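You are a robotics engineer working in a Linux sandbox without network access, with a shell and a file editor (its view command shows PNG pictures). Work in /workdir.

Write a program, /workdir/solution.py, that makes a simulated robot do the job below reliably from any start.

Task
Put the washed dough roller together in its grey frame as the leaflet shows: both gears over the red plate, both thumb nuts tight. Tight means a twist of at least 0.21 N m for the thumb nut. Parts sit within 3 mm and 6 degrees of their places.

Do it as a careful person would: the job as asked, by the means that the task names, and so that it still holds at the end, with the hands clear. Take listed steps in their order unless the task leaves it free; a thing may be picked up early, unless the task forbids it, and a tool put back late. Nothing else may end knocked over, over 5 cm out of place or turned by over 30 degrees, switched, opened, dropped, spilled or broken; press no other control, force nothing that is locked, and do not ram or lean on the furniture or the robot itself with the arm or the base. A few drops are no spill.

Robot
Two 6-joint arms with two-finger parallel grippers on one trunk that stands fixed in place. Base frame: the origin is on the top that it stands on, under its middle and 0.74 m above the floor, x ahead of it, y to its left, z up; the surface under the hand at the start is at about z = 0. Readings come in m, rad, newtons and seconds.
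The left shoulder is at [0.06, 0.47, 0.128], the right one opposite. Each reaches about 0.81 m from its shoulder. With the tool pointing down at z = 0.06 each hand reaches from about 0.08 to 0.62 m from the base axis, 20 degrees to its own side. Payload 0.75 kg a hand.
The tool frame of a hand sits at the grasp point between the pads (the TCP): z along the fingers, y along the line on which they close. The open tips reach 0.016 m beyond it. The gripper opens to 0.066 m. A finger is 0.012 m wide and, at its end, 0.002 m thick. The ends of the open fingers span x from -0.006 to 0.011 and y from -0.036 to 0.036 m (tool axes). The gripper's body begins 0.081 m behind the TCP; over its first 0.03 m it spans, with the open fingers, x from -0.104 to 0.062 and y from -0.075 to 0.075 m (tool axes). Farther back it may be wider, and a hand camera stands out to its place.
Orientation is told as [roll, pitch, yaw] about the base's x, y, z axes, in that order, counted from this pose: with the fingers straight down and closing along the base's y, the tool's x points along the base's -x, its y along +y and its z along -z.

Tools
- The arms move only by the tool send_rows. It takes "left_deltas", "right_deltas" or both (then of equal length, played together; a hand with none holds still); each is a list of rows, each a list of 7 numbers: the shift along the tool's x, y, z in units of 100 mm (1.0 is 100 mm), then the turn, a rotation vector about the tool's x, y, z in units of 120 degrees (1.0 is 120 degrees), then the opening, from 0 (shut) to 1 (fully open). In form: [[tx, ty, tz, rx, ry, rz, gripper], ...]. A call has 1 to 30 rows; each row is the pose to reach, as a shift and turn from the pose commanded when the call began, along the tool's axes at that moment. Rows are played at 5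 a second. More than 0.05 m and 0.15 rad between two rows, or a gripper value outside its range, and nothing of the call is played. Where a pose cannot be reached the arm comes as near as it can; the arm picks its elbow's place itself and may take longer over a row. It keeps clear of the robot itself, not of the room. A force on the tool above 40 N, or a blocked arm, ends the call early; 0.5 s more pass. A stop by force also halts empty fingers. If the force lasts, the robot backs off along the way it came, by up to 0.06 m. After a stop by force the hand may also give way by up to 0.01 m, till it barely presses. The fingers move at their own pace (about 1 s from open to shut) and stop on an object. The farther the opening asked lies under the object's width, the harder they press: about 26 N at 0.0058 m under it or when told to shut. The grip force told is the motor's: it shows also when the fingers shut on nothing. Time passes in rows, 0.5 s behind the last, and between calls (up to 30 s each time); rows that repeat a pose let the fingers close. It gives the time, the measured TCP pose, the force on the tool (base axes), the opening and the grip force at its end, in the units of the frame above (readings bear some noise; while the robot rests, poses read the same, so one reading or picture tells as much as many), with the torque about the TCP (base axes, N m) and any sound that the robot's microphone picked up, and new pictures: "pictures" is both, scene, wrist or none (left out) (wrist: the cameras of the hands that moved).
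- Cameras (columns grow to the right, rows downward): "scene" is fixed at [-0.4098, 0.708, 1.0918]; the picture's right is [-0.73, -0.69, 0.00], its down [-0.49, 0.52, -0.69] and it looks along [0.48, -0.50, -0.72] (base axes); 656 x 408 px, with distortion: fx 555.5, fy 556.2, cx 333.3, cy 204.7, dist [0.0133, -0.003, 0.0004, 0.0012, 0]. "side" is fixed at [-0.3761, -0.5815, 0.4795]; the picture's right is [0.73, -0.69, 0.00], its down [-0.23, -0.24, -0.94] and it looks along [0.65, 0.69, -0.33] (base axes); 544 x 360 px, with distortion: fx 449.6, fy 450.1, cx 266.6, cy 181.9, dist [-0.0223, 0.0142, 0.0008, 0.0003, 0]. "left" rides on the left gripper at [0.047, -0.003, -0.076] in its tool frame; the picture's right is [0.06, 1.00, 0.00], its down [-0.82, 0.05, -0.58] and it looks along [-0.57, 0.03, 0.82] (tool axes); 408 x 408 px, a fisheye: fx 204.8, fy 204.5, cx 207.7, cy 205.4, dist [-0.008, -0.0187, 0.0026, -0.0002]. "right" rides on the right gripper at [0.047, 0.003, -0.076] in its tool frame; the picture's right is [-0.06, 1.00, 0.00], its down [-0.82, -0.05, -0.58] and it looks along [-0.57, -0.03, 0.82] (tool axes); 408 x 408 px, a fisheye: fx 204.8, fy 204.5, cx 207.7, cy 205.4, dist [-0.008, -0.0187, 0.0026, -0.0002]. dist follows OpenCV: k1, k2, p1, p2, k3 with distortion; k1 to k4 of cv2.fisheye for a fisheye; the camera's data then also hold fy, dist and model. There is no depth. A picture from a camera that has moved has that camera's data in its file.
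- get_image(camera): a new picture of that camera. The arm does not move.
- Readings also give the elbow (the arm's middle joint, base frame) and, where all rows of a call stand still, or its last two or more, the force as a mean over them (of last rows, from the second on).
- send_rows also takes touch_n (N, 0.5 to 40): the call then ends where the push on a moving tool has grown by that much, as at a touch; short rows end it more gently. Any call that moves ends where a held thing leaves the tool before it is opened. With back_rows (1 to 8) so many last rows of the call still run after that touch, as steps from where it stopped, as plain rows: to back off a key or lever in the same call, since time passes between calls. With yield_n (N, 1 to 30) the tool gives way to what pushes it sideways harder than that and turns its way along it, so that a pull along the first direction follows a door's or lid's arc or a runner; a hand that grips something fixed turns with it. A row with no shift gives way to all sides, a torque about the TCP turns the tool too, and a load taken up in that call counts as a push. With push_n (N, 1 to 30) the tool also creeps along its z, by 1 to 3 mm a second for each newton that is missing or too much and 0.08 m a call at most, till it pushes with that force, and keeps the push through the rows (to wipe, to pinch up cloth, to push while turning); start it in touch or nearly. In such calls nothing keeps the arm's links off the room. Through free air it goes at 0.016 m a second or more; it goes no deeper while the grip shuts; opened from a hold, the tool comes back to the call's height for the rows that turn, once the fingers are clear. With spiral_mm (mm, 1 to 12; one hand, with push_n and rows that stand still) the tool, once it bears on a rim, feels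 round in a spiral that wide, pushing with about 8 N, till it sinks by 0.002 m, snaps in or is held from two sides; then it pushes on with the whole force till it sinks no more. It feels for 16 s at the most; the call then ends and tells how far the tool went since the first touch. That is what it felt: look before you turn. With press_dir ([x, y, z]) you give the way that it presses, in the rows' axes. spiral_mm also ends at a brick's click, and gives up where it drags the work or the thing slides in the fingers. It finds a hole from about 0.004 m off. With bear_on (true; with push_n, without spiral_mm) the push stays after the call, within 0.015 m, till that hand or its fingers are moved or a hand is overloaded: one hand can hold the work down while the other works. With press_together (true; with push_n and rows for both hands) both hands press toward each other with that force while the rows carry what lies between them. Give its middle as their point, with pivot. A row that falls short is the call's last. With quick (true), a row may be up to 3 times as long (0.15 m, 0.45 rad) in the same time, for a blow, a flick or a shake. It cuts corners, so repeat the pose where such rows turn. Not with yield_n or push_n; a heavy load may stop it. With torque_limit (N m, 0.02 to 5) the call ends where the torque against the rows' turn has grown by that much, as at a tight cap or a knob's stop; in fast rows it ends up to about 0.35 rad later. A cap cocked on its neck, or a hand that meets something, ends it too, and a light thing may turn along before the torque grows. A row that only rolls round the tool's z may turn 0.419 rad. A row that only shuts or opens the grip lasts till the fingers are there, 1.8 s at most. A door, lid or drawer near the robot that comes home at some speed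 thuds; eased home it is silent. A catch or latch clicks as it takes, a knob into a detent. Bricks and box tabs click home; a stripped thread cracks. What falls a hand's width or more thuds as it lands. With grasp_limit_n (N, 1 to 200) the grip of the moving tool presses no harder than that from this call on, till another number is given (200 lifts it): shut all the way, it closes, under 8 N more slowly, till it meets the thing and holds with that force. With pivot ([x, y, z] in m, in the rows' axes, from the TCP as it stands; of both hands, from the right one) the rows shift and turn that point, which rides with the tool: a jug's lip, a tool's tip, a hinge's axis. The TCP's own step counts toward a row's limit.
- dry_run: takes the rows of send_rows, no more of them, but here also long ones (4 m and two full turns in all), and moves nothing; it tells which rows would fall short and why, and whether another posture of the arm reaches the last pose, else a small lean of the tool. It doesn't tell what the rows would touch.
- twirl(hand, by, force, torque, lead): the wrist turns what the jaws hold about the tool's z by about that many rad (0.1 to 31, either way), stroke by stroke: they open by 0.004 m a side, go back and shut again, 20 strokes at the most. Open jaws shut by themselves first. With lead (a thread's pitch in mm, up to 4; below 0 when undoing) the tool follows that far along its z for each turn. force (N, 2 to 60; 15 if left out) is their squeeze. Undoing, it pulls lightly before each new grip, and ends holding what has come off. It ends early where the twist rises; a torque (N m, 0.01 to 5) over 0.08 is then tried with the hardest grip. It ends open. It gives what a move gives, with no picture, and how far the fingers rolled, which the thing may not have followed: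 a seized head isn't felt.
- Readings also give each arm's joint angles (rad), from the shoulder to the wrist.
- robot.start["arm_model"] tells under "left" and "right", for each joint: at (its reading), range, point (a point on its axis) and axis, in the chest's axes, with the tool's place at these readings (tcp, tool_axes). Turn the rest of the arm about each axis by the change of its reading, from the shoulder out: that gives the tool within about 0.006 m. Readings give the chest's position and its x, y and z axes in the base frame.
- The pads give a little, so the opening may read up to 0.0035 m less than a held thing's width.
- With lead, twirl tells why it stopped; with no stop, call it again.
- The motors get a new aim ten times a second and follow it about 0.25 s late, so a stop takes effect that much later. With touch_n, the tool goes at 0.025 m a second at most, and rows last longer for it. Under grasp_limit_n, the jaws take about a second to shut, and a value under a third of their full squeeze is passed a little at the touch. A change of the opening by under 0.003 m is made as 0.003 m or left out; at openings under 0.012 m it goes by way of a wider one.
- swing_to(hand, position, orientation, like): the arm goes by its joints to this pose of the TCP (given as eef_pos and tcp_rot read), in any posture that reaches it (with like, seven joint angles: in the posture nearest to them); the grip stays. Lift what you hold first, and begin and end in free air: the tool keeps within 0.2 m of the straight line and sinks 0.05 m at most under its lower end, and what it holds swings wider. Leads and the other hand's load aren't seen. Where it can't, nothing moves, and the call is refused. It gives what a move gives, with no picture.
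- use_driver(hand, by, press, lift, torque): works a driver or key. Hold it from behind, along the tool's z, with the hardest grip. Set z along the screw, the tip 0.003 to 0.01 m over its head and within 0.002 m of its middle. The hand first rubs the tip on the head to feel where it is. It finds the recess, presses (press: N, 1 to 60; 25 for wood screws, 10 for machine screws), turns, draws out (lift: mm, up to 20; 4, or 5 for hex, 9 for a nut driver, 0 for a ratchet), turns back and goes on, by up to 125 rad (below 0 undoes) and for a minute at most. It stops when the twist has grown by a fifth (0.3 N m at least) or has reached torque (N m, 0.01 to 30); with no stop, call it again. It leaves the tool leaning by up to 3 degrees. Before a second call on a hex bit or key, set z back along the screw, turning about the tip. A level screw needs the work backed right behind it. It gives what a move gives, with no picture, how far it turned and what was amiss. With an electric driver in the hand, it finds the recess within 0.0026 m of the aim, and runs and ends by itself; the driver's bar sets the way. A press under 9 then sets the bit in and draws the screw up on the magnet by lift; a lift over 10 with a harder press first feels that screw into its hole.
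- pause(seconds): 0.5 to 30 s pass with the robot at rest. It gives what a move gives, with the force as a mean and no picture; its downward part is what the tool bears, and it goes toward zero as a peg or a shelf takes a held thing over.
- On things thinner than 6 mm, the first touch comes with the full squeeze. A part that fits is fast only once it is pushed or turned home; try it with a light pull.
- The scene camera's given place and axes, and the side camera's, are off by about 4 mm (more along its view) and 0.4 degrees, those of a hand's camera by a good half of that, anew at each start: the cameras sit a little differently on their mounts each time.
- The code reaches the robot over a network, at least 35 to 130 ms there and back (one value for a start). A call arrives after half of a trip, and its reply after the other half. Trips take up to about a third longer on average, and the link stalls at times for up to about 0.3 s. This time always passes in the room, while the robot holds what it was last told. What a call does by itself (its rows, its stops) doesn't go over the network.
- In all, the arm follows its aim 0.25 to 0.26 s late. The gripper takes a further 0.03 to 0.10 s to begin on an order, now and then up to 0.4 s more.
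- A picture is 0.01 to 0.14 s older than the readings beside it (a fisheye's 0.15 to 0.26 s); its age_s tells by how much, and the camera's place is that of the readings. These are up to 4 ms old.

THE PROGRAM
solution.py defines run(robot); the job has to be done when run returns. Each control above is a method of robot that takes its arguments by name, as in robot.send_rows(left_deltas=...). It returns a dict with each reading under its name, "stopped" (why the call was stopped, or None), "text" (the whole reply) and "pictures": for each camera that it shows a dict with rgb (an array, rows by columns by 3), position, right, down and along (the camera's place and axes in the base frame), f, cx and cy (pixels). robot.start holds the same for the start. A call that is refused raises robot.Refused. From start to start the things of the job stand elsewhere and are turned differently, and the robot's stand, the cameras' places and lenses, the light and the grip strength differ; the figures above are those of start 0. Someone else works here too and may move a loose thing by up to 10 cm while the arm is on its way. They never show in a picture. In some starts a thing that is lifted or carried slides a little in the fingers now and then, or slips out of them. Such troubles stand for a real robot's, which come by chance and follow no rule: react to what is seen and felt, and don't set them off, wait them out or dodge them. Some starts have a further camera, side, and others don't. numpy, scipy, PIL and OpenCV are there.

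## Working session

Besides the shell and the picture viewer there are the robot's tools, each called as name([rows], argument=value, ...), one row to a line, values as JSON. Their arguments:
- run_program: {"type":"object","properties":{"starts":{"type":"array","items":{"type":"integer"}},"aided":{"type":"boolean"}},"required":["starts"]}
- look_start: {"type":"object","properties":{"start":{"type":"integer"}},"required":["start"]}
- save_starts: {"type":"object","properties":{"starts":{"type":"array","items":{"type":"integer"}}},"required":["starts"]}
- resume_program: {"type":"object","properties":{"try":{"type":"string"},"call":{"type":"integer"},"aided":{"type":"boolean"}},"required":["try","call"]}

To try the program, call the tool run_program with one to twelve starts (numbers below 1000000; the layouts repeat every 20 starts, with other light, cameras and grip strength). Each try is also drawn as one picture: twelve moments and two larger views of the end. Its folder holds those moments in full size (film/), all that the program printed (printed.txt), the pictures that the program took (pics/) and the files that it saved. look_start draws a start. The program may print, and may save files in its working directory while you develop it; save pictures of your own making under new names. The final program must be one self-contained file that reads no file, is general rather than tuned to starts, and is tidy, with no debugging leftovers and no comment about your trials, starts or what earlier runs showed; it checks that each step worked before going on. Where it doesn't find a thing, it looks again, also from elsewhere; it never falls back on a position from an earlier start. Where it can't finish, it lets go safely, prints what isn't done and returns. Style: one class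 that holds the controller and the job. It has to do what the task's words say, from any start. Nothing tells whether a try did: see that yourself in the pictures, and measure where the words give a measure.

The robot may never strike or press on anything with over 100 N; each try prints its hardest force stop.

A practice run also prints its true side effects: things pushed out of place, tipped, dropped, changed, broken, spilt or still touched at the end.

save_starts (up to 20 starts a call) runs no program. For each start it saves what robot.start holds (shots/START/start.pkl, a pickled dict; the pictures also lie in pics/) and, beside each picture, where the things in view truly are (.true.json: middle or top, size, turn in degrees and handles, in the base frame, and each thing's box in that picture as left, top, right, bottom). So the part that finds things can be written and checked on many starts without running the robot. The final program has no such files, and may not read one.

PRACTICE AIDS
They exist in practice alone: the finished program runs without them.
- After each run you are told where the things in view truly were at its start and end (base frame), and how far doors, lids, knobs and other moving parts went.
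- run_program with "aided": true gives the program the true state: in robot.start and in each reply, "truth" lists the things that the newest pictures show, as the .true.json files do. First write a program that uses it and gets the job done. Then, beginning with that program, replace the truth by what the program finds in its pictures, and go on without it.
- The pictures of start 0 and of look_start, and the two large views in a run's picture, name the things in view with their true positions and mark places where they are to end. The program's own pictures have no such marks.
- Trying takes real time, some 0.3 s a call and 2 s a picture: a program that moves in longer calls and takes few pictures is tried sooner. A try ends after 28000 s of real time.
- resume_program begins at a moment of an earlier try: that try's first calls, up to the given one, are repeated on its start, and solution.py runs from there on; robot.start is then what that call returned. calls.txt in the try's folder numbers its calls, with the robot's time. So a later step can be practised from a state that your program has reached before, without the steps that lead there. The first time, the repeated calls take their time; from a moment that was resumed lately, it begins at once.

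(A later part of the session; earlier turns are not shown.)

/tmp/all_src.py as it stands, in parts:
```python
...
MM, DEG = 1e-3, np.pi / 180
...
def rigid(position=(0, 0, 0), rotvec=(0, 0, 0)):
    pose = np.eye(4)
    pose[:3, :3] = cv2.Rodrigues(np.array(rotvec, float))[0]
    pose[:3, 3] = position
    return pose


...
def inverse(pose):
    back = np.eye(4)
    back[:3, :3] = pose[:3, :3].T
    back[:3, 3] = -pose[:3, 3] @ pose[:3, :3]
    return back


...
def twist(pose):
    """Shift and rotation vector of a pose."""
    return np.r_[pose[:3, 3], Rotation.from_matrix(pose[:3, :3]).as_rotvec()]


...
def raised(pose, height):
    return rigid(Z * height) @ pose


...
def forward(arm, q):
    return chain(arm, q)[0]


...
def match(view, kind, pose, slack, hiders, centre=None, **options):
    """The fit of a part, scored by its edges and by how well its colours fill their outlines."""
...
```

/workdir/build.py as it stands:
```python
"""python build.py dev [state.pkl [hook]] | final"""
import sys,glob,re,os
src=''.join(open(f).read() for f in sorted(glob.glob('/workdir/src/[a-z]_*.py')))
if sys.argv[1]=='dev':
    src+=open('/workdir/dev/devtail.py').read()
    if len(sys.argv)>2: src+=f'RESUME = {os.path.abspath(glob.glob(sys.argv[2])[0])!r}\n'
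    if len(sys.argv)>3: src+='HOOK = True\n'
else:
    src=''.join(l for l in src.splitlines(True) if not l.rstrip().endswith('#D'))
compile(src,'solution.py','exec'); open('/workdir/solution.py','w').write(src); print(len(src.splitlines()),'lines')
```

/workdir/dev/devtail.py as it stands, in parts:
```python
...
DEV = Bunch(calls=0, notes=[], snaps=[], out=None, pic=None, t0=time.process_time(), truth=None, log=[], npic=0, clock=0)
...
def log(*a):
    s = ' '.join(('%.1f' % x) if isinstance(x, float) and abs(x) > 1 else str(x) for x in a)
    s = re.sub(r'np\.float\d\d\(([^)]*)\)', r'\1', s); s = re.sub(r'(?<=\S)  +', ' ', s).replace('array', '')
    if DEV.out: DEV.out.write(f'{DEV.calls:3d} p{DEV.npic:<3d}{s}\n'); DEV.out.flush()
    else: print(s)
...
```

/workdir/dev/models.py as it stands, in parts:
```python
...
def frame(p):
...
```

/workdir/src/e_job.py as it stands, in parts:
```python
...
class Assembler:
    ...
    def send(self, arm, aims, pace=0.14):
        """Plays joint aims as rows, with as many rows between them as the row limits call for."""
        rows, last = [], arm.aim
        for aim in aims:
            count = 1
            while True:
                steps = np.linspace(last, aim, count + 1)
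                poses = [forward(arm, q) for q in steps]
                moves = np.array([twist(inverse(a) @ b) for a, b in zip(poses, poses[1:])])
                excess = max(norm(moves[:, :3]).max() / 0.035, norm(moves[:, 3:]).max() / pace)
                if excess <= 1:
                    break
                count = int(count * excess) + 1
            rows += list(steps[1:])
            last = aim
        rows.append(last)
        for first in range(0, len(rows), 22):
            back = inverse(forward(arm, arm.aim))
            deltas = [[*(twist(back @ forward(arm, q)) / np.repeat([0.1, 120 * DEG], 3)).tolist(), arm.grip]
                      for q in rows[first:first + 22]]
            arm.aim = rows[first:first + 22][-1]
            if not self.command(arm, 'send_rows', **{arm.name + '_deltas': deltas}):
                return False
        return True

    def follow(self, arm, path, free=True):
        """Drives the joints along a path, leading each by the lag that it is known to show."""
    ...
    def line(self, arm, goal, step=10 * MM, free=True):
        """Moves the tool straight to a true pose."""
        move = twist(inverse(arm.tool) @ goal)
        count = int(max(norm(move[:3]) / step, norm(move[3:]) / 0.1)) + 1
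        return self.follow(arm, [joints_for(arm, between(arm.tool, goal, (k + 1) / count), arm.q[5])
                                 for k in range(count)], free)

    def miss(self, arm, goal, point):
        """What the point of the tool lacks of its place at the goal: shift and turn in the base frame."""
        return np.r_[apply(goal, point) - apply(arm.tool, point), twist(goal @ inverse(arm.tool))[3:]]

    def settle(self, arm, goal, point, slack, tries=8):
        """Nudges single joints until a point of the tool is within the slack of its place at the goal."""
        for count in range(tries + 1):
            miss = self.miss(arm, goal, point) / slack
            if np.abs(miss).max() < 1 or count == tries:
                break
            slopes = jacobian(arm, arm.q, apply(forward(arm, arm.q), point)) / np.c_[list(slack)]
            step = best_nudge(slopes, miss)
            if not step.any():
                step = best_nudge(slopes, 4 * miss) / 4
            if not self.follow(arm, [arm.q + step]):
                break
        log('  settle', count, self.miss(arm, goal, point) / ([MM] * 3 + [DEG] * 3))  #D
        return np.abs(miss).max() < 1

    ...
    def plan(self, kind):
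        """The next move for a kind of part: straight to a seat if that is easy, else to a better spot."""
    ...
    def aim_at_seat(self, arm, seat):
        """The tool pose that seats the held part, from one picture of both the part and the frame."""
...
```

```bash
cd /workdir; for s in 3 17; do grep -A200 -m1 "PLAN thumb" runs/011_start$s/log.txt | grep -v CHECK | cut -c1-150 | head -n 42; done; grep -h "screwed" runs/011_*/log.txt; grep -H "SLIP\|STOP\| > " runs/011_*/log.txt | cut -c1-250 | head -20
```

```text
356 p64 PLAN thumb nut right from [ 244.5 -231.5] to [ 65. 27.] via None cost 2.9=0.0+2.9+0.0 tilt 0 drop 0.0
359 p65   close look 0.78 [ 1. -0.2 1.8 -0.2 0.2 -5.8] z -0.07573776015887874
362 p65   settle 1 [-0.3 0.4 0.4 -0.1 -0.2 0. ]
364 p65   gripped 28.7 [-0.8 0.9 0.6 0.2 -0.2 -0.1]
366 p66   held 0.79 0.9 0.85 [-0.2 -0.5 -0.1 -0.3 1. 0. ] w 28.7
369 p67   held 0.78 0.94 0.93 [ 0. -0. -0.2 -0.5 0.3 -0. ] w 28.7
369 p67   frame 0.76 0.16 [-0.1 -1.2 1. -0.1 -0. 0. ]
371 p67   settle 1 [-0.6 -0.2 -0.3 -0.2 0.2 -0. ]
372 p67   entered [ 0.2 0. -6.8 -0.2 0.1 -0.3] entry 16.0
379 p67    > send_rows right hand out of reach, approached as far as the arm can: row 1 (row 1: joint 6 at its end (1 is at the shoulder); short by 0.
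379 p67 STOP send_rows right hand out of reach, approached as far as the arm can: row 1 (row 1: joint 6 at its end (1 is at the shoulder); short by 0.
380 p67    > send_rows right hand out of reach, approached as far as the arm can: row 1 (row 1: joint 6 at its end (1 is at the shoulder); short by 0.
380 p67 STOP send_rows right hand out of reach, approached as far as the arm can: row 1 (row 1: joint 6 at its end (1 is at the shoulder); short by 0.
381 p67    > send_rows right hand out of reach, approached as far as the arm can: row 1 (row 1: joint 6 at its end (1 is at the shoulder); short by 0.
381 p67 STOP send_rows right hand out of reach, approached as far as the arm can: row 1 (row 1: joint 6 at its end (1 is at the shoulder); short by 0.
382 p67    > send_rows right hand out of reach, approached as far as the arm can: row 1 (row 1: joint 6 at its end (1 is at the shoulder); short by 0.
382 p67 STOP send_rows right hand out of reach, approached as far as the arm can: row 1 (row 1: joint 6 at its end (1 is at the shoulder); short by 0.
383 p67    > send_rows right hand out of reach, approached as far as the arm can: row 1 (row 1: joint 6 at its end (1 is at the shoulder); short by 0.
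383 p67 STOP send_rows right hand out of reach, approached as far as the arm can: row 1 (row 1: joint 6 at its end (1 is at the shoulder); short by 0.
383 p67   settle 4 [ -3.7 -0.2 -2.6 -1.5 0.3 -15.3]
389 p67    > send_rows right hand out of reach, approached as far as the arm can: row 1 (row 1: joint 6 at its end (1 is at the shoulder); short by 0.
389 p67 STOP send_rows right hand out of reach, approached as far as the arm can: row 1 (row 1: joint 6 at its end (1 is at the shoulder); short by 0.
390 p67    > send_rows right hand out of reach, approached as far as the arm can: row 1 (row 1: joint 6 at its end (1 is at the shoulder); short by 0.
390 p67 STOP send_rows right hand out of reach, approached as far as the arm can: row 1 (row 1: joint 6 at its end (1 is at the shoulder); short by 0.
391 p67    > send_rows right hand out of reach, approached as far as the arm can: row 1 (row 1: joint 6 at its end (1 is at the shoulder); short by 0.
391 p67 STOP send_rows right hand out of reach, approached as far as the arm can: row 1 (row 1: joint 6 at its end (1 is at the shoulder); short by 0.
392 p67    > send_rows right hand out of reach, approached as far as the arm can: row 1 (row 1: joint 6 at its end (1 is at the shoulder); short by 0.
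392 p67 STOP send_rows right hand out of reach, approached as far as the arm can: row 1 (row 1: joint 6 at its end (1 is at the shoulder); short by 0.
393 p67    > send_rows right hand out of reach, approached as far as the arm can: row 1 (row 1: joint 6 at its end (1 is at the shoulder); short by 0.
393 p67 STOP send_rows right hand out of reach, approached as far as the arm can: row 1 (row 1: joint 6 at its end (1 is at the shoulder); short by 0.
393 p67   settle 4 [ -3.6 0.6 -3.3 -1.6 -0.1 -14.9]
399 p67    > send_rows right hand out of reach, approached as far as the arm can: row 1 (row 1: joint 6 at its end (1 is at the shoulder); short by 0.
399 p67 STOP send_rows right hand out of reach, approached as far as the arm can: row 1 (row 1: joint 6 at its end (1 is at the shoulder); short by 0.
400 p67    > send_rows right hand out of reach, approached as far as the arm can: row 1 (row 1: joint 6 at its end (1 is at the shoulder); short by 0.
400 p67 STOP send_rows right hand out of reach, approached as far as the arm can: row 1 (row 1: joint 6 at its end (1 is at the shoulder); short by 0.
401 p67    > send_rows right hand out of reach, approached as far as the arm can: row 1 (row 1: joint 6 at its end (1 is at the shoulder); short by 0.
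401 p67 STOP send_rows right hand out of reach, approached as far as the arm can: row 1 (row 1: joint 6 at its end (1 is at the shoulder); short by 0.
402 p67    > send_rows right hand out of reach, approached as far as the arm can: row 1 (row 1: joint 6 at its end (1 is at the shoulder); short by 0.
402 p67 STOP send_rows right hand out of reach, approached as far as the arm can: row 1 (row 1: joint 6 at its end (1 is at the shoulder); short by 0.
403 p67    > send_rows right hand out of reach, approached as far as the arm can: row 1 (row 1: joint 6 at its end (1 is at the shoulder); short by 0.
403 p67 STOP send_rows right hand out of reach, approached as far as the arm can: row 1 (row 1: joint 6 at its end (1 is at the shoulder); short by 0.
403 p67   settle 4 [ -3.3 -0.1 -2.1 -1.2 -0.9 -14.8]
308 p57 PLAN thumb nut right from [ 339.2 -316.9] to [ 65. 27.] via None cost 1.0=0.0+1.0+0.0 tilt 0 drop 0.0
312 p58   close look 0.79 [-0.2 1. 0.9 -0.3 0. -1.5] z 0.19765404184728705
315 p58   settle 1 [ 1.1 1.3 -0.2 0.3 -0.4 0. ]
317 p58   gripped 28.0 [ 1.2 1. -0.1 0.3 -0.4 -0. ]
319 p59   held 0.79 0.9 0.76 [-0.9 0.1 -0.6 -0.3 0.4 -0. ] w 28.0
322 p60   held 0.77 0.95 0.76 [ 0.1 0.1 -0.5 0.1 0.8 -0. ] w 28.0
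322 p60   frame 0.75 0.17 [-1.1 -0. 0.1 0.2 0. 0.1]
324 p60   settle 1 [-0.4 -0. 0.1 -0.2 -0. 0.1]
325 p60   entered [-0.2 -0.2 -7.4 -0.3 0.1 -0.1] entry 16.0
332 p60    > send_rows right hand out of reach, approached as far as the arm can: row 1 (row 1: joint 6 at its end (1 is at the shoulder); short by 0.
332 p60 STOP send_rows right hand out of reach, approached as far as the arm can: row 1 (row 1: joint 6 at its end (1 is at the shoulder); short by 0.
333 p60    > send_rows right hand out of reach, approached as far as the arm can: row 1 (row 1: joint 6 at its end (1 is at the shoulder); short by 0.
333 p60 STOP send_rows right hand out of reach, approached as far as the arm can: row 1 (row 1: joint 6 at its end (1 is at the shoulder); short by 0.
334 p60    > send_rows right hand out of reach, approached as far as the arm can: row 1 (row 1: joint 6 at its end (1 is at the shoulder); short by 0.
334 p60 STOP send_rows right hand out of reach, approached as far as the arm can: row 1 (row 1: joint 6 at its end (1 is at the shoulder); short by 0.
335 p60    > send_rows right hand out of reach, approached as far as the arm can: row 1 (row 1: joint 6 at its end (1 is at the shoulder); short by 0.
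335 p60 STOP send_rows right hand out of reach, approached as far as the arm can: row 1 (row 1: joint 6 at its end (1 is at the shoulder); short by 0.
336 p60    > send_rows right hand out of reach, approached as far as the arm can: row 1 (row 1: joint 6 at its end (1 is at the shoulder); short by 0.
336 p60 STOP send_rows right hand out of reach, approached as far as the arm can: row 1 (row 1: joint 6 at its end (1 is at the shoulder); short by 0.
336 p60   settle 4 [ -2.3 1.1 0.6 -0.8 -0.2 -15.2]
342 p60    > send_rows right hand out of reach, approached as far as the arm can: row 1 (row 1: joint 6 at its end (1 is at the shoulder); short by 0.
342 p60 STOP send_rows right hand out of reach, approached as far as the arm can: row 1 (row 1: joint 6 at its end (1 is at the shoulder); short by 0.
343 p60    > send_rows right hand out of reach, approached as far as the arm can: row 1 (row 1: joint 6 at its end (1 is at the shoulder); short by 0.
343 p60 STOP send_rows right hand out of reach, approached as far as the arm can: row 1 (row 1: joint 6 at its end (1 is at the shoulder); short by 0.
344 p60    > send_rows right hand out of reach, approached as far as the arm can: row 1 (row 1: joint 6 at its end (1 is at the shoulder); short by 0.
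344 p60 STOP send_rows right hand out of reach, approached as far as the arm can: row 1 (row 1: joint 6 at its end (1 is at the shoulder); short by 0.
345 p60    > send_rows right hand out of reach, approached as far as the arm can: row 1 (row 1: joint 6 at its end (1 is at the shoulder); short by 0.
345 p60 STOP send_rows right hand out of reach, approached as far as the arm can: row 1 (row 1: joint 6 at its end (1 is at the shoulder); short by 0.
346 p60    > send_rows right hand out of reach, approached as far as the arm can: row 1 (row 1: joint 6 at its end (1 is at the shoulder); short by 0.
346 p60 STOP send_rows right hand out of reach, approached as far as the arm can: row 1 (row 1: joint 6 at its end (1 is at the shoulder); short by 0.
346 p60   settle 4 [ -0.6 1.5 0.1 -1.2 -1.1 -14.8]
352 p60    > send_rows right hand out of reach, approached as far as the arm can: row 1 (row 1: joint 6 at its end (1 is at the shoulder); short by 0.
352 p60 STOP send_rows right hand out of reach, approached as far as the arm can: row 1 (row 1: joint 6 at its end (1 is at the shoulder); short by 0.
353 p60    > send_rows right hand out of reach, approached as far as the arm can: row 1 (row 1: joint 6 at its end (1 is at the shoulder); short by 0.
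353 p60 STOP send_rows right hand out of reach, approached as far as the arm can: row 1 (row 1: joint 6 at its end (1 is at the shoulder); short by 0.
354 p60    > send_rows right hand out of reach, approached as far as the arm can: row 1 (row 1: joint 6 at its end (1 is at the shoulder); short by 0.
354 p60 STOP send_rows right hand out of reach, approached as far as the arm can: row 1 (row 1: joint 6 at its end (1 is at the shoulder); short by 0.
355 p60    > send_rows right hand out of reach, approached as far as the arm can: row 1 (row 1: joint 6 at its end (1 is at the shoulder); short by 0.
355 p60 STOP send_rows right hand out of reach, approached as far as the arm can: row 1 (row 1: joint 6 at its end (1 is at the shoulder); short by 0.
356 p60    > send_rows right hand out of reach, approached as far as the arm can: row 1 (row 1: joint 6 at its end (1 is at the shoulder); short by 0.
356 p60 STOP send_rows right hand out of reach, approached as far as the arm can: row 1 (row 1: joint 6 at its end (1 is at the shoulder); short by 0.
356 p60   settle 4 [ -0.6 1.4 -0.4 -1.4 -1.6 -14.6]
562 p84   screwed 0.0 base 0.062 h 4.5 strokes 18 strained 0.0
782 p89   screwed 0.0 base 0.062 h 8.2 strokes 18 strained 0.0
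508 p60   screwed 0.0 base 0.041 h 6.4 strokes 18 strained 0.0
733 p74   screwed 0.0 base 0.073 h 6.2 strokes 18 strained 0.0
558 p65   screwed 0.08 base 0.018 h 7.6 strokes 18 strained 0.0
772 p74   screwed 0.0 base 0.071 h 6.6 strokes 18 strained 0.0
555 p67   screwed 0.0 base 0.079 h 5.8 strokes 18 strained 0.0
763 p71   screwed 0.055 base 0.082 h 6.2 strokes 18 strained 0.0
532 p64   screwed 0.108 base 0.028 h 7.1 strokes 18 strained 0.0
738 p68   screwed 0.0 base 0.079 h 7.1 strokes 18 strained 0.0
485 p59   screwed 0.054 base 0.046 h 6.4 strokes 18 strained 0.0
687 p62   screwed 0.0 base 0.068 h 7.2 strokes 18 strained 0.0
573 p67   screwed 0.0 base 0.063 h 7.1 strokes 18 strained 0.0
776 p70   screwed 0.062 base 0.065 h 7.2 strokes 18 strained 0.0
runs/011_start1/log.txt:386 p84    > send_rows right hand out of reach, approached as far as the arm can: row 1 (row 1: joint 6 at its end (1 is at the shoulder); short by 0.002 m and 0.262 rad)
runs/011_start1/log.txt:386 p84 STOP send_rows right hand out of reach, approached as far as the arm can: row 1 (row 1: joint 6 at its end (1 is at the shoulder); short by 0.002 m and 0.262 rad) at [ 346.5 -149.2 164. ] w 41.8
runs/011_start1/log.txt:387 p84    > send_rows right hand out of reach, approached as far as the arm can: row 1 (row 1: joint 6 at its end (1 is at the shoulder); short by 0.007 m and 0.07 rad)
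runs/011_start1/log.txt:387 p84 STOP send_rows right hand out of reach, approached as far as the arm can: row 1 (row 1: joint 6 at its end (1 is at the shoulder); short by 0.007 m and 0.07 rad) at [ 347. -149.6 164. ] w 41.8
runs/011_start1/log.txt:388 p84    > send_rows right hand out of reach, approached as far as the arm can: row 1 (row 1: joint 6 at its end (1 is at the shoulder); short by 0.008 m and 0.052 rad)
runs/011_start1/log.txt:388 p84 STOP send_rows right hand out of reach, approached as far as the arm can: row 1 (row 1: joint 6 at its end (1 is at the shoulder); short by 0.008 m and 0.052 rad) at [ 347.5 -149.8 164. ] w 41.8
runs/011_start1/log.txt:389 p84    > send_rows right hand out of reach, approached as far as the arm can: row 1 (row 1: joint 6 at its end (1 is at the shoulder); short by 0.008 m and 0.052 rad)
runs/011_start1/log.txt:389 p84 STOP send_rows right hand out of reach, approached as far as the arm can: row 1 (row 1: joint 6 at its end (1 is at the shoulder); short by 0.008 m and 0.052 rad) at [ 348.1 -150.2 163.9] w 41.8
runs/011_start1/log.txt:390 p84    > send_rows right hand out of reach, approached as far as the arm can: row 1 (row 1: joint 6 at its end (1 is at the shoulder); short by 0.009 m and 0.052 rad)
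runs/011_start1/log.txt:390 p84 STOP send_rows right hand out of reach, approached as far as the arm can: row 1 (row 1: joint 6 at its end (1 is at the shoulder); short by 0.009 m and 0.052 rad) at [ 348.6 -150.6 163.9] w 41.8
runs/011_start1/log.txt:396 p84    > send_rows right hand out of reach, approached as far as the arm can: row 1 (row 1: joint 6 at its end (1 is at the shoulder); short by 0.001 m and 0.262 rad)
runs/011_start1/log.txt:396 p84 STOP send_rows right hand out of reach, approached as far as the arm can: row 1 (row 1: joint 6 at its end (1 is at the shoulder); short by 0.001 m and 0.262 rad) at [ 346.8 -148.6 164.2] w 41.5
runs/011_start1/log.txt:397 p84    > send_rows right hand out of reach, approached as far as the arm can: row 1 (row 1: joint 6 at its end (1 is at the shoulder); short by 0.008 m and 0.052 rad)
runs/011_start1/log.txt:397 p84 STOP send_rows right hand out of reach, approached as far as the arm can: row 1 (row 1: joint 6 at its end (1 is at the shoulder); short by 0.008 m and 0.052 rad) at [ 347.5 -149.7 164.3] w 41.5
runs/011_start1/log.txt:398 p84    > send_rows right hand out of reach, approached as far as the arm can: row 1 (row 1: joint 6 at its end (1 is at the shoulder); short by 0.008 m and 0.052 rad)
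runs/011_start1/log.txt:398 p84 STOP send_rows right hand out of reach, approached as far as the arm can: row 1 (row 1: joint 6 at its end (1 is at the shoulder); short by 0.008 m and 0.052 rad) at [ 347.9 -149.8 164.3] w 41.5
runs/011_start1/log.txt:399 p84    > send_rows right hand out of reach, approached as far as the arm can: row 1 (row 1: joint 6 at its end (1 is at the shoulder); short by 0.008 m and 0.052 rad)
runs/011_start1/log.txt:399 p84 STOP send_rows right hand out of reach, approached as far as the arm can: row 1 (row 1: joint 6 at its end (1 is at the shoulder); short by 0.008 m and 0.052 rad) at [ 347.9 -149.8 164.3] w 41.5
runs/011_start1/log.txt:400 p84    > send_rows right hand out of reach, approached as far as the arm can: row 1 (row 1: joint 6 at its end (1 is at the shoulder); short by 0.008 m and 0.052 rad)
runs/011_start1/log.txt:400 p84 STOP send_rows right hand out of reach, approached as far as the arm can: row 1 (row 1: joint 6 at its end (1 is at the shoulder); short by 0.008 m and 0.052 rad) at [ 348.5 -150.2 164.1] w 41.5
```

```bash
cd /workdir && grep -A44 -m1 "PLAN handwheel" runs/011_start2/log.txt | grep -v CHECK | cut -c1-150 | tail -n 52; grep -A22 "PLAN middle" runs/011_start2/log.txt | grep -v CHECK | cut -c1-150 | tail -n 20
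```

```text
 78 p24 PLAN handwheel roller left from [ 209.2 365.8] to [ 0. 0.] via None cost 10.6=1.2+8.8+0.6 tilt 20 drop 0.0
 82 p25   close look 0.55 [ 0.6 2.2 4.3 0. 0.5 -0.1] z 34.9
 85 p25   settle 1 [ 0.5 -0.4 -0.7 -0.5 -0.9 0.2]
 87 p25   gripped 39.2 [ 1.7 -1.4 -0.5 -0.8 -1.2 0.1]
 89 p26   held 0.76 0.48 0.95 [-0.8 0. -0.3 -0.2 -0.9 0.1] w 39.2
 89 p26   route short by 8.8 ends [6.2, 12.1] gap 8.2
 91 p27   held 0.75 0.47 0.96 [ 0.2 -0. -0.3 -0.2 0.1 0.1] w 39.2
 91 p27   frame 0.76 0.3 [ 0.6 -0.1 -0.6 0. -0.1 0. ]
 93 p28   held 0.73 0.4 0.83 [-0. 0.1 -0. 0.3 -0. -0.2] w 39.2
 93 p28   frame 0.76 0.45 [-0.1 -1.4 -0.2 0.1 -0.1 -0. ]
100 p28   settle 6 [-0.5 0.2 0.3 0.5 -0.1 0.1]
101 p28   entered [ 0. 0.4 -2.5 0.7 0.2 0. ] entry 6.0
103 p29   held 0.71 0.32 0.84 [ 0.7 -0. -0.2 0.2 3.4 0. ] w 39.2
103 p29   frame 0.72 0.43 [-0. -1. -0. 0. -0.1 -0.1]
107 p29   settle 3 [-0.5 -0.3 0.8 0.3 0. -0.2]
108 p29   entered [ 0.1 0.9 0.2 0.5 0.3 -0.2] entry 6.0
109 p29   pressed 0.0 [-0.3 1.3 0.1 0.4 0.2 0. ]
109 p29   seated [-0.3 1.3 0.1 0.4 0.2 0. ]
112 p29 PLAN middle bearing block left from [ 84.5 -38.2] to [-65. 0.] via None cost 3.5=0.1+2.8+0.6 tilt 20 drop 0.0
114 p30   close look 0.79 [-0. 1.6 1.2 0.6 -0.2 0.5] z 0.9507133510068292
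121 p30   settle 5 [ 0.2 -0. 0.4 0.2 0. -0. ]
123 p30   gripped 21.8 [ 0.2 0.8 -0.5 0.4 -0.1 0. ]
125 p31   held 0.72 0.91 0.85 [ 0. -0.2 0.1 1. 0.8 0.9] w 21.8
127 p32   held 0.74 0.93 0.86 [ 0.1 -0.2 -0.3 0.6 0.2 0.2] w 21.8
127 p32   frame 0.77 0.43 [-0.3 0. -1. -0.1 0.1 -0.1]
128 p32   settle 0 [-0.2 -0.4 0.4 -0.1 -0.2 0.2]
129 p32   entered [ 1.1 1.5 -68.9 0.1 -0.1 0. ] entry 80.0
131 p32   pressed 1.5 [ 0.6 1. -0.3 0.8 -0.3 0.3]
131 p32   seated [ 0.6 1. -0.3 0.8 -0.3 0.3]
134 p32 PLAN middle bearing block right from [ 406.8 -105.2] to [ 65. 0.] via None cost 4.8=0.0+4.2+0.6 tilt 20 drop 0.0
137 p33   close look 0.77 [-0.1 -1.2 -1.7 0.1 -0.2 -0.4] z -1.2
141 p33   settle 2 [-0.7 0.1 0.2 0.1 -0.1 0.2]
143 p33   gripped 21.8 [-0.9 0. 0.2 0.1 -0.1 0.2]
145 p34   held 0.73 0.93 0.85 [-0.7 0.3 -0.1 -0.1 -0.9 -0.3] w 21.8
148 p35   held 0.66 0.95 0.86 [ 0.1 0. -0.1 -0. 0.1 0.1] w 21.8
148 p35   frame 0.73 0.41 [-0.2 1. -0.2 -0.1 -0.5 0. ]
149 p35   settle 0 [ 0. 0.3 0.2 0. 0.1 0.2]
150 p35   entered [ 0.5 0.8 -64.3 0.1 -0. -0.1] entry 80.0
152 p35   pressed 1.5 [ 0.8 0.8 -5.1 -0.4 0.5 -0. ]
153 p35   pressed 3.5 [ 0.6 0.6 -5. -1.1 0.6 -0.3]
137 p33   close look 0.77 [-0.1 -1.2 -1.7 0.1 -0.2 -0.4] z -1.2
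141 p33   settle 2 [-0.7 0.1 0.2 0.1 -0.1 0.2]
143 p33   gripped 21.8 [-0.9 0. 0.2 0.1 -0.1 0.2]
145 p34   held 0.73 0.93 0.85 [-0.7 0.3 -0.1 -0.1 -0.9 -0.3] w 21.8
148 p35   held 0.66 0.95 0.86 [ 0.1 0. -0.1 -0. 0.1 0.1] w 21.8
148 p35   frame 0.73 0.41 [-0.2 1. -0.2 -0.1 -0.5 0. ]
149 p35   settle 0 [ 0. 0.3 0.2 0. 0.1 0.2]
150 p35   entered [ 0.5 0.8 -64.3 0.1 -0. -0.1] entry 80.0
152 p35   pressed 1.5 [ 0.8 0.8 -5.1 -0.4 0.5 -0. ]
153 p35   pressed 3.5 [ 0.6 0.6 -5. -1.1 0.6 -0.3]
154 p35   pressed -3.5 [ 0.7 0.6 -5.4 0.4 -0.1 0.2]
155 p35   pressed 5.0 [ 0.5 0.5 -5. -1.1 0.4 0. ]
156 p35   pressed -5.0 [ 0.3 0.5 -5.2 0.2 -0. 0.1]
157 p35   pressed 5.0 [ 0.2 0.4 -4.9 -1.4 0.5 0. ]
157 p35   seated [ 0.2 0.4 -4.9 -1.4 0.5 0. ]
160 p35 PLAN plain roller left from [ 300.2 361.2] to [ 0. 0.] via None cost 0.6=0.6+0.0+0.0 tilt 0 drop 0.0
164 p36   close look 0.63 [-0.5 0.3 3.6 0.1 0.3 -0.3] z 33.4
167 p36   settle 1 [-0. -0.4 -0.7 -0.4 -0.7 -0.1]
169 p36   gripped 39.2 [-0. -0.4 -0.7 -0.4 -0.7 -0.1]
171 p37   held 0.74 0.28 0.93 [ 0.5 0. -1.5 0.2 0.4 0.1] w 39.2
```

```bash
cd /workdir && cat > dev/sum.py <<'E'
"""short summary of the logs of a run: only the unusual lines"""
import sys,glob,re
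import numpy as np
for f in sorted(glob.glob(f'/workdir/runs/{sys.argv[1]}*/log.txt')):
    out=[];last=None;started=False
    for l in open(f):
        l=l.rstrip(); b=l[8:].strip(); keep=False
        nums=[float(x) for x in re.findall(r'-?\d+\.\d*(?:e-?\d+)?',b)]
        if b.startswith('PLAN'): started=True; last=' '.join(b.split()[1:3]); keep='via None' not in b
        elif re.match(r'SLIP|STOP|NO PLAN|>|Traceback|\w+Error|GIVE|screwed|!',b): keep=True
        elif b.startswith('unlist'): keep=started
        elif b.startswith('close look'): keep=max(map(abs,nums[1:3]))>7
        elif b.startswith('held'): keep=nums[0]<.6 or max(map(abs,nums[3:6]))>3.5 or max(map(abs,nums[6:9]))>4
        elif b.startswith('entered'): keep=-nums[2]>nums[6]-5 and 'roller' not in last or -nums[2]>4 and 'roller' in last
        elif b.startswith('seated') and 'lower' not in last and 'nut' not in last: keep=abs(nums[2])>2
        elif b.startswith('frame 0'): keep=nums[0]<.6
        if keep and not (out and out[-1][10:50]==l[10:50]) and 'joint 6 at' not in l: out.append(re.sub(r'(\d\.\d\d)\d+',r'\1',l)[:150]+('' if b.startswith('PLAN') else f' <{last}>'))
    print(f.split('/')[-2]); print('\n'.join(out[:int(sys.argv[2]) if len(sys.argv)>2 else 14]))
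E
python dev/sum.py 011 | grep -v screwed; grep -A3 "set down" runs/011_start1/log.txt | cut -c1-150
```

```text
011_start1
 81 p24 PLAN handwheel roller left from [ 320.3 177.4] to [ 0. 0.] via [ 120. 120.] cost 9.5=0.0+0.0+0.0 tilt 0 drop 0.0
103 p27   unlist handwheel roller [ 120. 120.] 0.43 0.69 0.42 <handwheel roller>
103 p27 NO PLAN handwheel roller 0 [] [6] <handwheel roller>
313 p64   unlist bridge bar [451.6 -33.8] 0.45 0.64 0.38 <bridge bar>
313 p64 NO PLAN bridge bar 0 [] [13] <bridge bar>
565 p84 PLAN thumb nut left from [ 654. 220.6] to [-65. -27.] via [ 140. 0.] cost 3.6=0.0+0.0+1.4 tilt 30 drop 0.0
011_start17
 71 p24   held 0.73 0.85 0.89 [-1.5 -0.2 1.6 1. -7.1 0.5] w 22.5 <lower bearing>
 93 p27   held 0.69 0.42 0.95 [ 2. -0.1 4. 0.1 2.7 0.3] w 39.3 <handwheel roller>
125 p32   held 0.75 0.91 0.91 [ 0.1 0.1 4.4 -0.3 3.8 -0.2] w 22.0 <middle bearing>
159 p35   entered [ -2.1 -1.4 -80. -0.7 1.3 -0.2] entry 80.0 <middle bearing>
202 p42   unlist upper bearing block [ 394.3 -216.3] 0.39 0.03 0.11 <upper bearing>
257 p51   held 0.77 0.98 0.69 [ 0.8 -0.1 -0. -0.3 9. 0. ] w 3.0 <dough chute>
279 p54   held 0.81 0.99 0.63 [ 1.1 0.2 5. -0. 15.2 0.1] w 3.0 <dough chute>
283 p54   seated [ 0.4 1.6 2.3 -0.3 0.2 -0.2] <dough chute>
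511 p60 NO PLAN thumb nut 1 [0] [11] <thumb nut>
011_start2
157 p35   seated [ 0.2 0.4 -4.9 -1.4 0.5 0. ] <middle bearing>
195 p41   entered [-0.2 0.6 -5.8 0.7 0.1 -0. ] entry 6.0 <plain roller>
197 p42   held 0.71 0.18 0.91 [ 2.1 -0.1 -1.7 0.3 5.4 -0.2] w 39.2 <plain roller>
205 p43   entered [ 0.2 0.4 -5.8 0.2 0.3 0. ] entry 6.0 <plain roller>
207 p44   held 0.72 0.23 0.92 [ 0.5 0.2 -0. 0.1 4.7 -0.3] w 39.2 <plain roller>
209 p44   entered [-0.2 -0.3 -5.5 0.5 0.3 0. ] entry 6.0 <plain roller>
211 p45   held 0.73 0.45 0.93 [ 0.8 -0.1 -0.1 -0.3 4.8 0.2] w 39.2 <plain roller>
217 p45   seated [-1.2 -0.3 -2.4 -0.6 -0. -0.3] <plain roller>
242 p48   seated [-0.2 -0. -6.1 -1.7 0.5 0.1] <upper bearing>
245 p48 PLAN upper bearing block right from [ 353.8 -189.2] to [-65. 0.] via [ 140. 0.] cost 4.1=0.0+0.0+0.0 tilt 0 drop 0.0
292 p53   seated [-0.3 1.2 -2.5 1.3 0.4 -0.1] <upper bearing>
360 p62   seated [-0.5 1.1 -2.5 -0.3 0. -0.1] <bridge bar>
561 p65 NO PLAN thumb nut 1 [0] [5] <thumb nut>
011_start3
128 p31   seated [-0.2 -1.4 -4.5 -1.8 0.4 -0.2] <middle bearing>
131 p31 PLAN middle bearing block right from [ 458.7 -187.6] to [-65. 0.] via [ 120. -120.] cost 3.9=0.0+0.0+0.2 tilt 10 drop 0.0
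134 p32   unlist middle bearing block [ 458.7 -187.6] 0.49 0.72 0.41 <middle bearing>
134 p32 PLAN middle bearing block right from [ 463.4 -197.9] to [-65. 0.] via [ 120. -120.] cost 3.8=0.0+0.0+0.0 tilt 0 drop 0.0
201 p42   entered [ 0.2 -0.6 -4.6 0.4 0.5 -0.1] entry 6.0 <plain roller>
206 p43   entered [ 0. -0.3 -4.2 0.7 0.4 -0.2] entry 6.0 <plain roller>
217 p45   entered [ 0.3 -0.9 -4.1 0.2 0.4 0.1] entry 6.0 <plain roller>
235 p48   close look 0.67 [-5.2 8.2 2.6 0.1 -0.2 -2.1] z 0.25 <upper bearing>
254 p50 PLAN upper bearing block right from [ 31.4 -113.1] to [-65. 0.] via [ 100. -120.] cost 5.3=0.0+0.0+0.6 tilt 20 drop 0.0
576 p70   entered [ 1.6 2.4 -14.8 1.5 0.2 -0.2] entry 16.0 <thumb nut>
011_start4
 62 p21 PLAN lower bearing block right from [424.1 -65.7] to [-65. 0.] via [ 160. 60.] cost 8.8=1.9+0.0+0.0 tilt 0 drop 0.0
170 p38   entered [ -1.1 1.6 -78.1 -0.7 0.3 -0. ] entry 80.0 <middle bearing>
174 p39   entered [ -0.2 1.8 -76.2 0.1 0.5 -0.2] entry 80.0 <middle bearing>
223 p47   held 0.82 0.99 0.79 [-1.4 -0. 3.9 0.3 0.2 0.2] w 21.8 <upper bearing>
315 p59 PLAN thumb nut right from [ 560.3 -161.7] to [ 65. 27.] via [ 140. 0.] cost 23.4=3.4+0.0+2.6 tilt 40 drop 0.0
535 p64 NO PLAN thumb nut 1 [0] [3] <thumb nut>
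011_start5
 86 p24 NO PLAN handwheel roller 1 [18] [6] <lower bearing>
107 p34 NO PLAN handwheel roller 1 [18] [6] <lower bearing>
107 p34 Traceback (most recent call last): <lower bearing>
011_start6
 50 p20   held 0.72 0.83 0.87 [-0.1 0.4 2.3 -0.5 4.1 -0.4] w 22.3 <lower bearing>
 58 p21 PLAN lower bearing block right from [ 538.8 -221. ] to [-65. 0.] via [ 120. 0.] cost 7.1=0.0+0.0+0.2 tilt 10 drop 0.0
011_start7
124 p31 PLAN middle bearing block right from [ 420.4 -205.3] to [-65. 0.] via [ 140. 0.] cost 2.9=0.0+0.0+0.0 tilt 0 drop 0.0
207 p43 PLAN upper bearing block right from [ 641. -246.8] to [ 65. 0.] via [ 140. 0.] cost 21.7=11.8+0.0+4.4 tilt 15 drop 0.0
224 p45   unlist upper bearing block [448.1 -45.9] 0.48 0.95 0.41 <upper bearing>
224 p45 PLAN upper bearing block right from [ 639.8 -246.8] to [ 65. 0.] via [ 140. 0.] cost 17.2=7.4+0.0+4.4 tilt 15 drop 0.0
235 p46 PLAN upper bearing block right from [ 637.4 -247.8] to [ 65. 0.] via [ 140. 0.] cost 17.4=7.5+0.0+4.4 tilt 15 drop 0.0
247 p47 PLAN upper bearing block right from [ 639. -247.] to [ 65. 0.] via [ 140. 0.] cost 26.5=16.7+0.0+4.4 tilt 15 drop 0.0
257 p48 PLAN upper bearing block right from [ 640.6 -246.3] to [ 65. 0.] via [ 140. 0.] cost 20.9=11.0+0.0+4.4 tilt 15 drop 0.0
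366 p63   entered [ -1.3 2.4 -28.3 1.3 0.6 -0.1] entry 28.0 <bridge bar>
 96 p26   set down [-0.9 -0.2 4.2 -0.1 -0.1 -0.2]
 99 p26 CHECKPOINT plan cpu 26 clock 206
 99 p26 PLAN handwheel roller right from [ 120. 120.] to [ 0. 0.] via None cost 9.5=0.0+8.8+0.6 tilt 20 drop 0.0
103 p27   unlist handwheel roller [ 120. 120.] 0.43 0.69 0.42
--
581 p86   set down [-1.2 1.1 0.5 0.3 -0.1 0. ]
584 p86 CHECKPOINT plan cpu 54 clock 933
584 p86 PLAN thumb nut right from [ 140. 0.] to [-65. -27.] via None cost 2.1=0.0+2.1+0.0 tilt 0 drop 0.0
589 p87   close look 0.78 [-3.8 3. -2. -0.5 -0.2 -5.3] z -2.0
```

```bash
cd /workdir && f() { awk -v a=$2 -v b=$3 '$1>=a && $1<=b' runs/011_start$1/log.txt | grep -v "CHECK\|joint 6" | sed -E 's/([0-9]\.[0-9]{2})[0-9]+/\1/g' | cut -c1-130; echo; }; f 7 208 268; f 3 118 128;  f 3 192 222; grep -h "loose thumb\|loose upper" runs/011_start{17,2,4}/log.txt | cut -c1-110;  grep -h "PLAN thumb" runs/011_start{17,2,4}/log.txt | cut -c1-130
```

```text
211 p44   close look 0.61 [-1. 0.6 0.8 0.2 0.1 1.6] z 1.2
216 p44   settle 3 [ 0.3 -0.1 0.5 -0.1 0.4 -0.2]
218 p44   gripped 36.4 [ 0.3 0. 0.5 -0.1 0.4 -0.2]
221 p44 PLAN upper bearing block right from [448.1 -45.9] to [ 65. 0.] via None cost 6.3=0.6+5.5+0.2 tilt 10 drop 0.0
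221 p44   route short by 3.5 ends [12.9, 22.8] gap 12.9
224 p45   unlist upper bearing block [448.1 -45.9] 0.48 0.95 0.41
224 p45   close look 0.68 [ 0. 0. 0. 0. 0. 0.] z -0.01
224 p45 PLAN upper bearing block right from [ 639.8 -246.8] to [ 65. 0.] via [ 140. 0.] cost 17.2=7.4+0.0+4.4 tilt 15 drop 0.0
227 p46   close look 0.67 [-2.5 0.8 -4.7 0.1 0.5 0.1] z -3.6
230 p46   settle 1 [ 0.4 0.2 1.1 -0.1 0.2 0.2]
232 p46   gripped 36.7 [-0.1 0.1 1.2 -0.2 0.5 0.2]
235 p46 PLAN upper bearing block right from [ 637.4 -247.8] to [ 65. 0.] via [ 140. 0.] cost 17.4=7.5+0.0+4.4 tilt 15 drop 0.0
237 p47   close look 0.59 [ 1.7 -0.4 3.6 0.3 1.7 -0.5] z 0.05
242 p47   settle 3 [-0.4 0.3 -0. 0.1 0.4 0. ]
244 p47   gripped 36.4 [-0.8 0.2 1. 0. 0.6 0. ]
247 p47 PLAN upper bearing block right from [ 639. -247.] to [ 65. 0.] via [ 140. 0.] cost 26.5=16.7+0.0+4.4 tilt 15 drop 0.0
249 p48   close look 0.6 [ 1.7 -0.4 0.8 0.2 -1.4 0.7] z 0.79
252 p48   settle 1 [ 0.4 -0.4 -0.2 -0.1 0.1 0.1]
254 p48   gripped 36.4 [ 0.4 -0.4 -0.2 -0.1 0.1 0.1]
257 p48 PLAN upper bearing block right from [ 640.6 -246.3] to [ 65. 0.] via [ 140. 0.] cost 20.9=11.0+0.0+4.4 tilt 15 drop 0.0
259 p49   close look 0.67 [ 0.5 0.5 0.3 0.1 -0.7 -0.4] z 1.0
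263 p49   settle 2 [-0.1 0.8 0.4 0.3 0.4 -0. ]
265 p49   gripped 36.4 [-0.2 0.6 0.4 0.2 0.3 -0.1]
268 p49 PLAN upper bearing block right from [ 640.7 -245.6] to [ 65. 0.] via [ 140. 0.] cost 19.8=9.9+0.0+4.4 tilt 15 drop 0.0

120 p31   settle 3 [-0.5 -0.6 -0.2 -0. -0.1 -0.1]
121 p31   entered [ -0. 0.1 -66.1 0. -0.1 -0.1] entry 80.0
123 p31   pressed 1.5 [-0.2 -0.8 -5. -0.7 0.3 -0.1]
124 p31   pressed 3.5 [-0.2 -1. -4.9 -1.2 0.4 -0.2]
125 p31   pressed -3.5 [-0.2 -1.2 -5. -0.2 0.2 -0.2]
126 p31   pressed 5.0 [-0. -1.3 -4.7 -1.7 0.5 -0.2]
127 p31   pressed -5.0 [-0.2 -1.2 -5.1 0.3 0.2 -0.1]
128 p31   pressed 5.0 [-0.2 -1.4 -4.5 -1.8 0.4 -0.2]
128 p31   seated [-0.2 -1.4 -4.5 -1.8 0.4 -0.2]

192 p41   entered [ 0.6 0.8 -2.9 0.5 0.1 -0. ] entry 6.0
194 p42   held 0.75 0.16 0.89 [-0.2 -0. 0. -0.1 -1.3 0. ] w 39.1
194 p42   frame 0.74 0.45 [-0.2 1.2 0.6 -0. 0.2 -0. ]
200 p42   settle 5 [-0.6 0.3 -0.4 -0.5 0.1 -0.1]
201 p42   entered [ 0.2 -0.6 -4.6 0.4 0.5 -0.1] entry 6.0
203 p43   held 0.73 0.18 0.9 [ 0.1 0. -0.1 -0.2 1. -0. ] w 39.1
203 p43   frame 0.75 0.46 [-0. 1.2 1.1 -0.1 0.2 -0. ]
205 p43   settle 1 [ 0.2 -0.3 0.3 -0.5 0.2 -0.1]
206 p43   entered [ 0. -0.3 -4.2 0.7 0.4 -0.2] entry 6.0
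208 p44   held 0.75 0.2 0.89 [ 0.3 0.1 -0.2 -0.2 1.5 -0. ] w 39.1
208 p44   frame 0.72 0.46 [-0.1 0.8 0.8 -0.1 0.2 -0. ]
211 p44   settle 2 [-0.3 0.2 0.4 -0. -0.2 0.2]
212 p44   entered [-0.7 1.1 -2.6 0.2 0.2 0.1] entry 6.0
214 p45   held 0.75 0.19 0.89 [-0.1 -0. -0.1 0. -1.3 0.1] w 39.1
214 p45   frame 0.73 0.45 [-0.6 1.2 1.4 -0. 0.2 0. ]
216 p45   settle 1 [-0.2 -0.5 0.4 0.1 0.3 -0.2]
217 p45   entered [ 0.3 -0.9 -4.1 0.2 0.4 0.1] entry 6.0
219 p46   held 0.75 0.19 0.89 [ 0.1 -0. 0. -0.1 1.1 0. ] w 39.1
219 p46   frame 0.73 0.47 [-0.3 1.3 0.9 -0. 0.2 -0.1]
222 p46   settle 2 [ 0.3 0. 0.7 0.1 0.2 0.1]

 40 p18   loose thumb nut [ 334.9 -306.2 1.1] 0.58 0.27 [-0.1 12.8 -6.9]
 40 p18   loose thumb nut [ 193. 167.6 7.8] 0.69 0.4 [-263. -90.4 -0.2]
 40 p18   loose thumb nut [ 460.1 259.4 3.9] 0.8 0.3 [ 4.1 1.4 -4.1]
 40 p18   loose upper bearing block [ 394.1 -216.3 18.7] 0.67 0.29 [ 0.1 14.7 -0.3]
 40 p18   loose upper bearing block [ 513.2 -308.7 18.5] 0.76 0.31 [ 4.2 16.3 -0.5]
 40 p18   loose upper bearing block [ 242.9 299.7 21.8] 0.53 0.26 [-151.1 530.7 2.8]
 40 p18   loose thumb nut [428.8 -33.6 2.2] 0.83 0.37 [-2.2 -1.6 -5.8]
 40 p18   loose thumb nut [ 583.3 379. 5.7] 0.84 0.37 [-1.7 1. -2.3]
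 40 p18   loose upper bearing block [ 260.8 -248.7 15.7] 0.7 0.3 [-5.2 -1.7 -3.3]
 40 p18   loose upper bearing block [ 354.8 -191. 16.2] 0.8 0.32 [-3.2 -2. -2.8]
 40 p18   loose upper bearing block [ 249.3 30.4 18.5] 0.52 0.32 [-108.7 219.4 -0.5]
 40 p18   loose upper bearing block [ 200.3 259.1 18.1] 0.53 0.27 [-157.7 448.1 -0.9]
 40 p18   loose thumb nut [ 562.9 -162.2 3.6] 0.8 0.39 [-1.1 -3.2 -4.4]
 40 p18   loose thumb nut [ 149.2 239. 0.3] 0.8 0.3 [ 0.2 -3. -7.7]
 40 p18   loose upper bearing block [ 441.6 -157.1 19.8] 0.61 0.33 [-4.4 -1.1 0.8]
 40 p18   loose upper bearing block [ 93.6 -136. 19.3] 0.8 0.31 [-1.4 -1. 0.3]
 40 p18   loose upper bearing block [ 253.1 26.5 20.6] 0.5 0.32 [ 158.1 161.5 1.6]
308 p57 PLAN thumb nut right from [ 339.2 -316.9] to [ 65. 27.] via None cost 1.0=0.0+1.0+0.0 tilt 0 drop 0.0
511 p60 NO PLAN thumb nut 1 [0] [11]
535 p71 PLAN thumb nut left from [ 462.1 261.9] to [-65. -27.] via None cost 1.0=0.0+1.0+0.0 tilt 0 drop 0.0
363 p62 PLAN thumb nut left from [ 583.2 379. ] to [-65. -27.] via None cost 1.0=0.0+1.0+0.0 tilt 0 drop 0.0
561 p65 NO PLAN thumb nut 1 [0] [5]
575 p71 PLAN thumb nut right from [428.2 -31.7] to [ 65. 27.] via None cost 23.0=1.2+15.8+6.1 tilt 6 drop 0.0
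315 p59 PLAN thumb nut right from [ 560.3 -161.7] to [ 65. 27.] via [ 140. 0.] cost 23.4=3.4+0.0+2.6 tilt 40 drop 0.0
334 p61 PLAN thumb nut left from [ 140. 0.] to [-65. -27.] via None cost 1.0=0.0+1.0+0.0 tilt 0 drop 0.0
535 p64 NO PLAN thumb nut 1 [0] [3]
539 p65 PLAN thumb nut left from [ 149.2 241.9] to [ 65. 27.] via None cost 17.5=0.0+11.4+6.1 tilt 6 drop 0.0
```

```bash
cd /workdir && python - <<'E'
p='src/e_job.py'; s=open(p).read()
s=s.replace("""            count = 1
            while True:""","""            count = int(np.abs(aim - last).max() / 3) + 1
            while True:""")
s=s.replace("""        for first in range(0, len(rows), 22):
            back = inverse(forward(arm, arm.aim))""","""        batch = int(3.1 / pace)
        for first in range(0, len(rows), batch):
            back = inverse(forward(arm, arm.aim))""").replace("rows[first:first + 22]","rows[first:first + batch]")
s=s.replace("def settle(self, arm, goal, point, slack, tries=8):","def settle(self, arm, goal, point, slack, tries=8, free=True):").replace("if not self.follow(arm, [arm.q + step]):","if not self.follow(arm, [arm.q + step], free):")
open(p,'w').write(s)
E
cat > dev/hook.py <<'E'
def hook(job, tag, plan):
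    arm = plan.pick.arm; kind = arm.part.kind; seat = plan.seat @ plan.place.alike
    goal = job.aim_at_seat(arm, seat); job.line(arm, raised(goal, 18 * MM)); goal = job.aim_at_seat(arm, seat); foot = arm.held[:3, 3]
    job.line(arm, raised(goal, 9 * MM)); job.settle(arm, raised(goal, 9 * MM), foot, [0.6 * MM] * 2 + [2 * MM] + [DEG] * 2 + [0.5 * DEG])
    ax = job.frame[:3, 0]
    for shift in (0, 3, -3, 3, -3, 5, -5, 0):
        job.line(arm, rigid(ax * shift * MM) @ raised(goal, -2 * MM), 3 * MM, free=False)
        m = job.miss(arm, goal, foot); held = arm.held.copy()
        g = job.aim_at_seat(arm, seat); vis = twist(inverse(plan.seat) @ inverse(g @ arm.held @ inverse(seat)) @ arm.tool @ arm.held)
        T = [t for t in DEV.log[-1][2]['truth'] if t['name'] == kind.name]
        log('! shift', shift, 'read x %.2f z %.2f' % (-m[:3] @ ax / MM, -m[2] / MM), 'vis x %.2f z %.2f tilt %.2f' % (vis[0] / MM, vis[2] / MM, vis[4] / DEG), T and T[0]['centre'])
E
ls runs/011_start2/*set_in* runs/011_start1/*set_in* runs/011_start3/*set_in* | sed 's/runs.011_//; s/state_//; s/_set_in.pkl//' | sort -V | tr '\n' ' '; python build.py dev 'runs/011_start2/state_90_set_in.pkl' hook
```

```text
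start1/52 start1/73 start1/137 start1/159 start1/181 start1/209 start1/233 start1/251 start1/272 start1/295 start1/357 start1/376 start1/597 start2/51 start2/71 start2/90 start2/126 start2/147 start2/172 start2/232 start2/275 start2/308 start2/330 start2/350 start2/373 start2/587 start3/52 start3/74 start3/93 start3/115 start3/163 start3/187 start3/244 start3/284 start3/307 start3/327 start3/349 start3/368 start3/571 1530 lines
```

resume_program(try="011_start2", call=90, aided=true)

```text
start 2: the program ran to its end; ended at 198 s after 21 calls; force stops 0; side effects: roller drive is still touched; picture: runs/012_start2/film.png
truly, at the start (base frame, m): lower bearing block middle [0.352, -0.111, 0.009], turned 27.0 degrees; lower bearing block middle [0.245, -0.1, 0.009], turned -8.0 degrees; middle bearing block middle [0.088, -0.039, 0.021], turned -107.0 degrees; middle bearing block middle [0.411, -0.106, 0.021], turned -154.0 degrees; upper bearing block middle [0.266, -0.247, 0.019], turned -35.0 degrees; upper bearing block middle [0.358, -0.189, 0.019], turned -81.0 degrees; handwheel roller middle [0.215, 0.35, 0.036], turned -93.0 degrees; plain roller middle [0.305, 0.354, 0.036], turned -93.0 degrees; dough chute middle [0.439, 0.259, 0.017], turned 62.0 degrees; dough chute middle [0.485, -0.132, 0.017], turned -96.0 degrees; bridge bar middle [0.468, 0.103, 0.006], turned 87.0 degrees; thumb nut middle [0.585, 0.378, 0.008], turned 162.0 degrees; thumb nut middle [0.431, -0.032, 0.008], turned 71.0 degrees; roller rest middle [0.259, 0.362, 0.02], turned -93.0 degrees; dough roller leaflet middle [0.631, 0.064, 0.133], turned -90.0 degrees
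truly, at the end (base frame, m): lower bearing block middle [0.32, 0.005, 0.039], turned 90.0 degrees; lower bearing block middle [0.32, 0.135, 0.039], turned -90.0 degrees; middle bearing block middle [0.088, -0.039, 0.021], turned -107.0 degrees; middle bearing block middle [0.411, -0.106, 0.021], turned -154.0 degrees; upper bearing block middle [0.266, -0.247, 0.019], turned -35.0 degrees; upper bearing block middle [0.358, -0.189, 0.019], turned -81.0 degrees; handwheel roller middle [0.321, 0.056, 0.048], turned -90.0 degrees; plain roller middle [0.305, 0.354, 0.036], turned -93.0 degrees; dough chute middle [0.439, 0.259, 0.017], turned 62.0 degrees; dough chute middle [0.485, -0.132, 0.017], turned -96.0 degrees; bridge bar middle [0.468, 0.103, 0.006], turned 87.0 degrees; thumb nut middle [0.585, 0.378, 0.008], turned 162.0 degrees; thumb nut middle [0.431, -0.032, 0.008], turned 71.0 degrees; dough roller leaflet middle [0.631, 0.064, 0.133], turned -90.0 degrees; roller rest middle [0.259, 0.362, 0.02], turned -93.0 degrees
calls 111 pics 10 cpu 3
```

```bash
cd /workdir && grep "!\|Error" $(ls -d runs/* | tail -n 1)/log.txt | cut -c1-160
```

```text
 97 p3  ! shift 0 read x 0.64 z 0.10 vis x 0.38 z -0.07 tilt 0.21 [0.32, 0.056, 0.048]
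 99 p4  ! shift 3 read x 1.97 z 0.17 vis x 1.77 z 0.15 tilt 0.24 [0.32, 0.054, 0.048]
101 p5  ! shift -3 read x -0.48 z 0.21 vis x -0.54 z 0.11 tilt 0.24 [0.32, 0.057, 0.048]
103 p6  ! shift 3 read x 1.85 z 0.29 vis x 1.76 z 0.34 tilt 0.39 [0.321, 0.054, 0.048]
105 p7  ! shift -3 read x -0.41 z 0.25 vis x -0.67 z 0.06 tilt 0.35 [0.321, 0.057, 0.048]
107 p8  ! shift 5 read x 1.84 z 0.10 vis x 1.80 z 0.14 tilt 0.24 [0.321, 0.054, 0.048]
109 p9  ! shift -5 read x -0.84 z 1.06 vis x -0.56 z 0.79 tilt -0.24 [0.32, 0.057, 0.049]
111 p10 ! shift 0 read x 0.26 z 0.17 vis x 0.18 z -0.08 tilt 0.29 [0.321, 0.056, 0.048]
```

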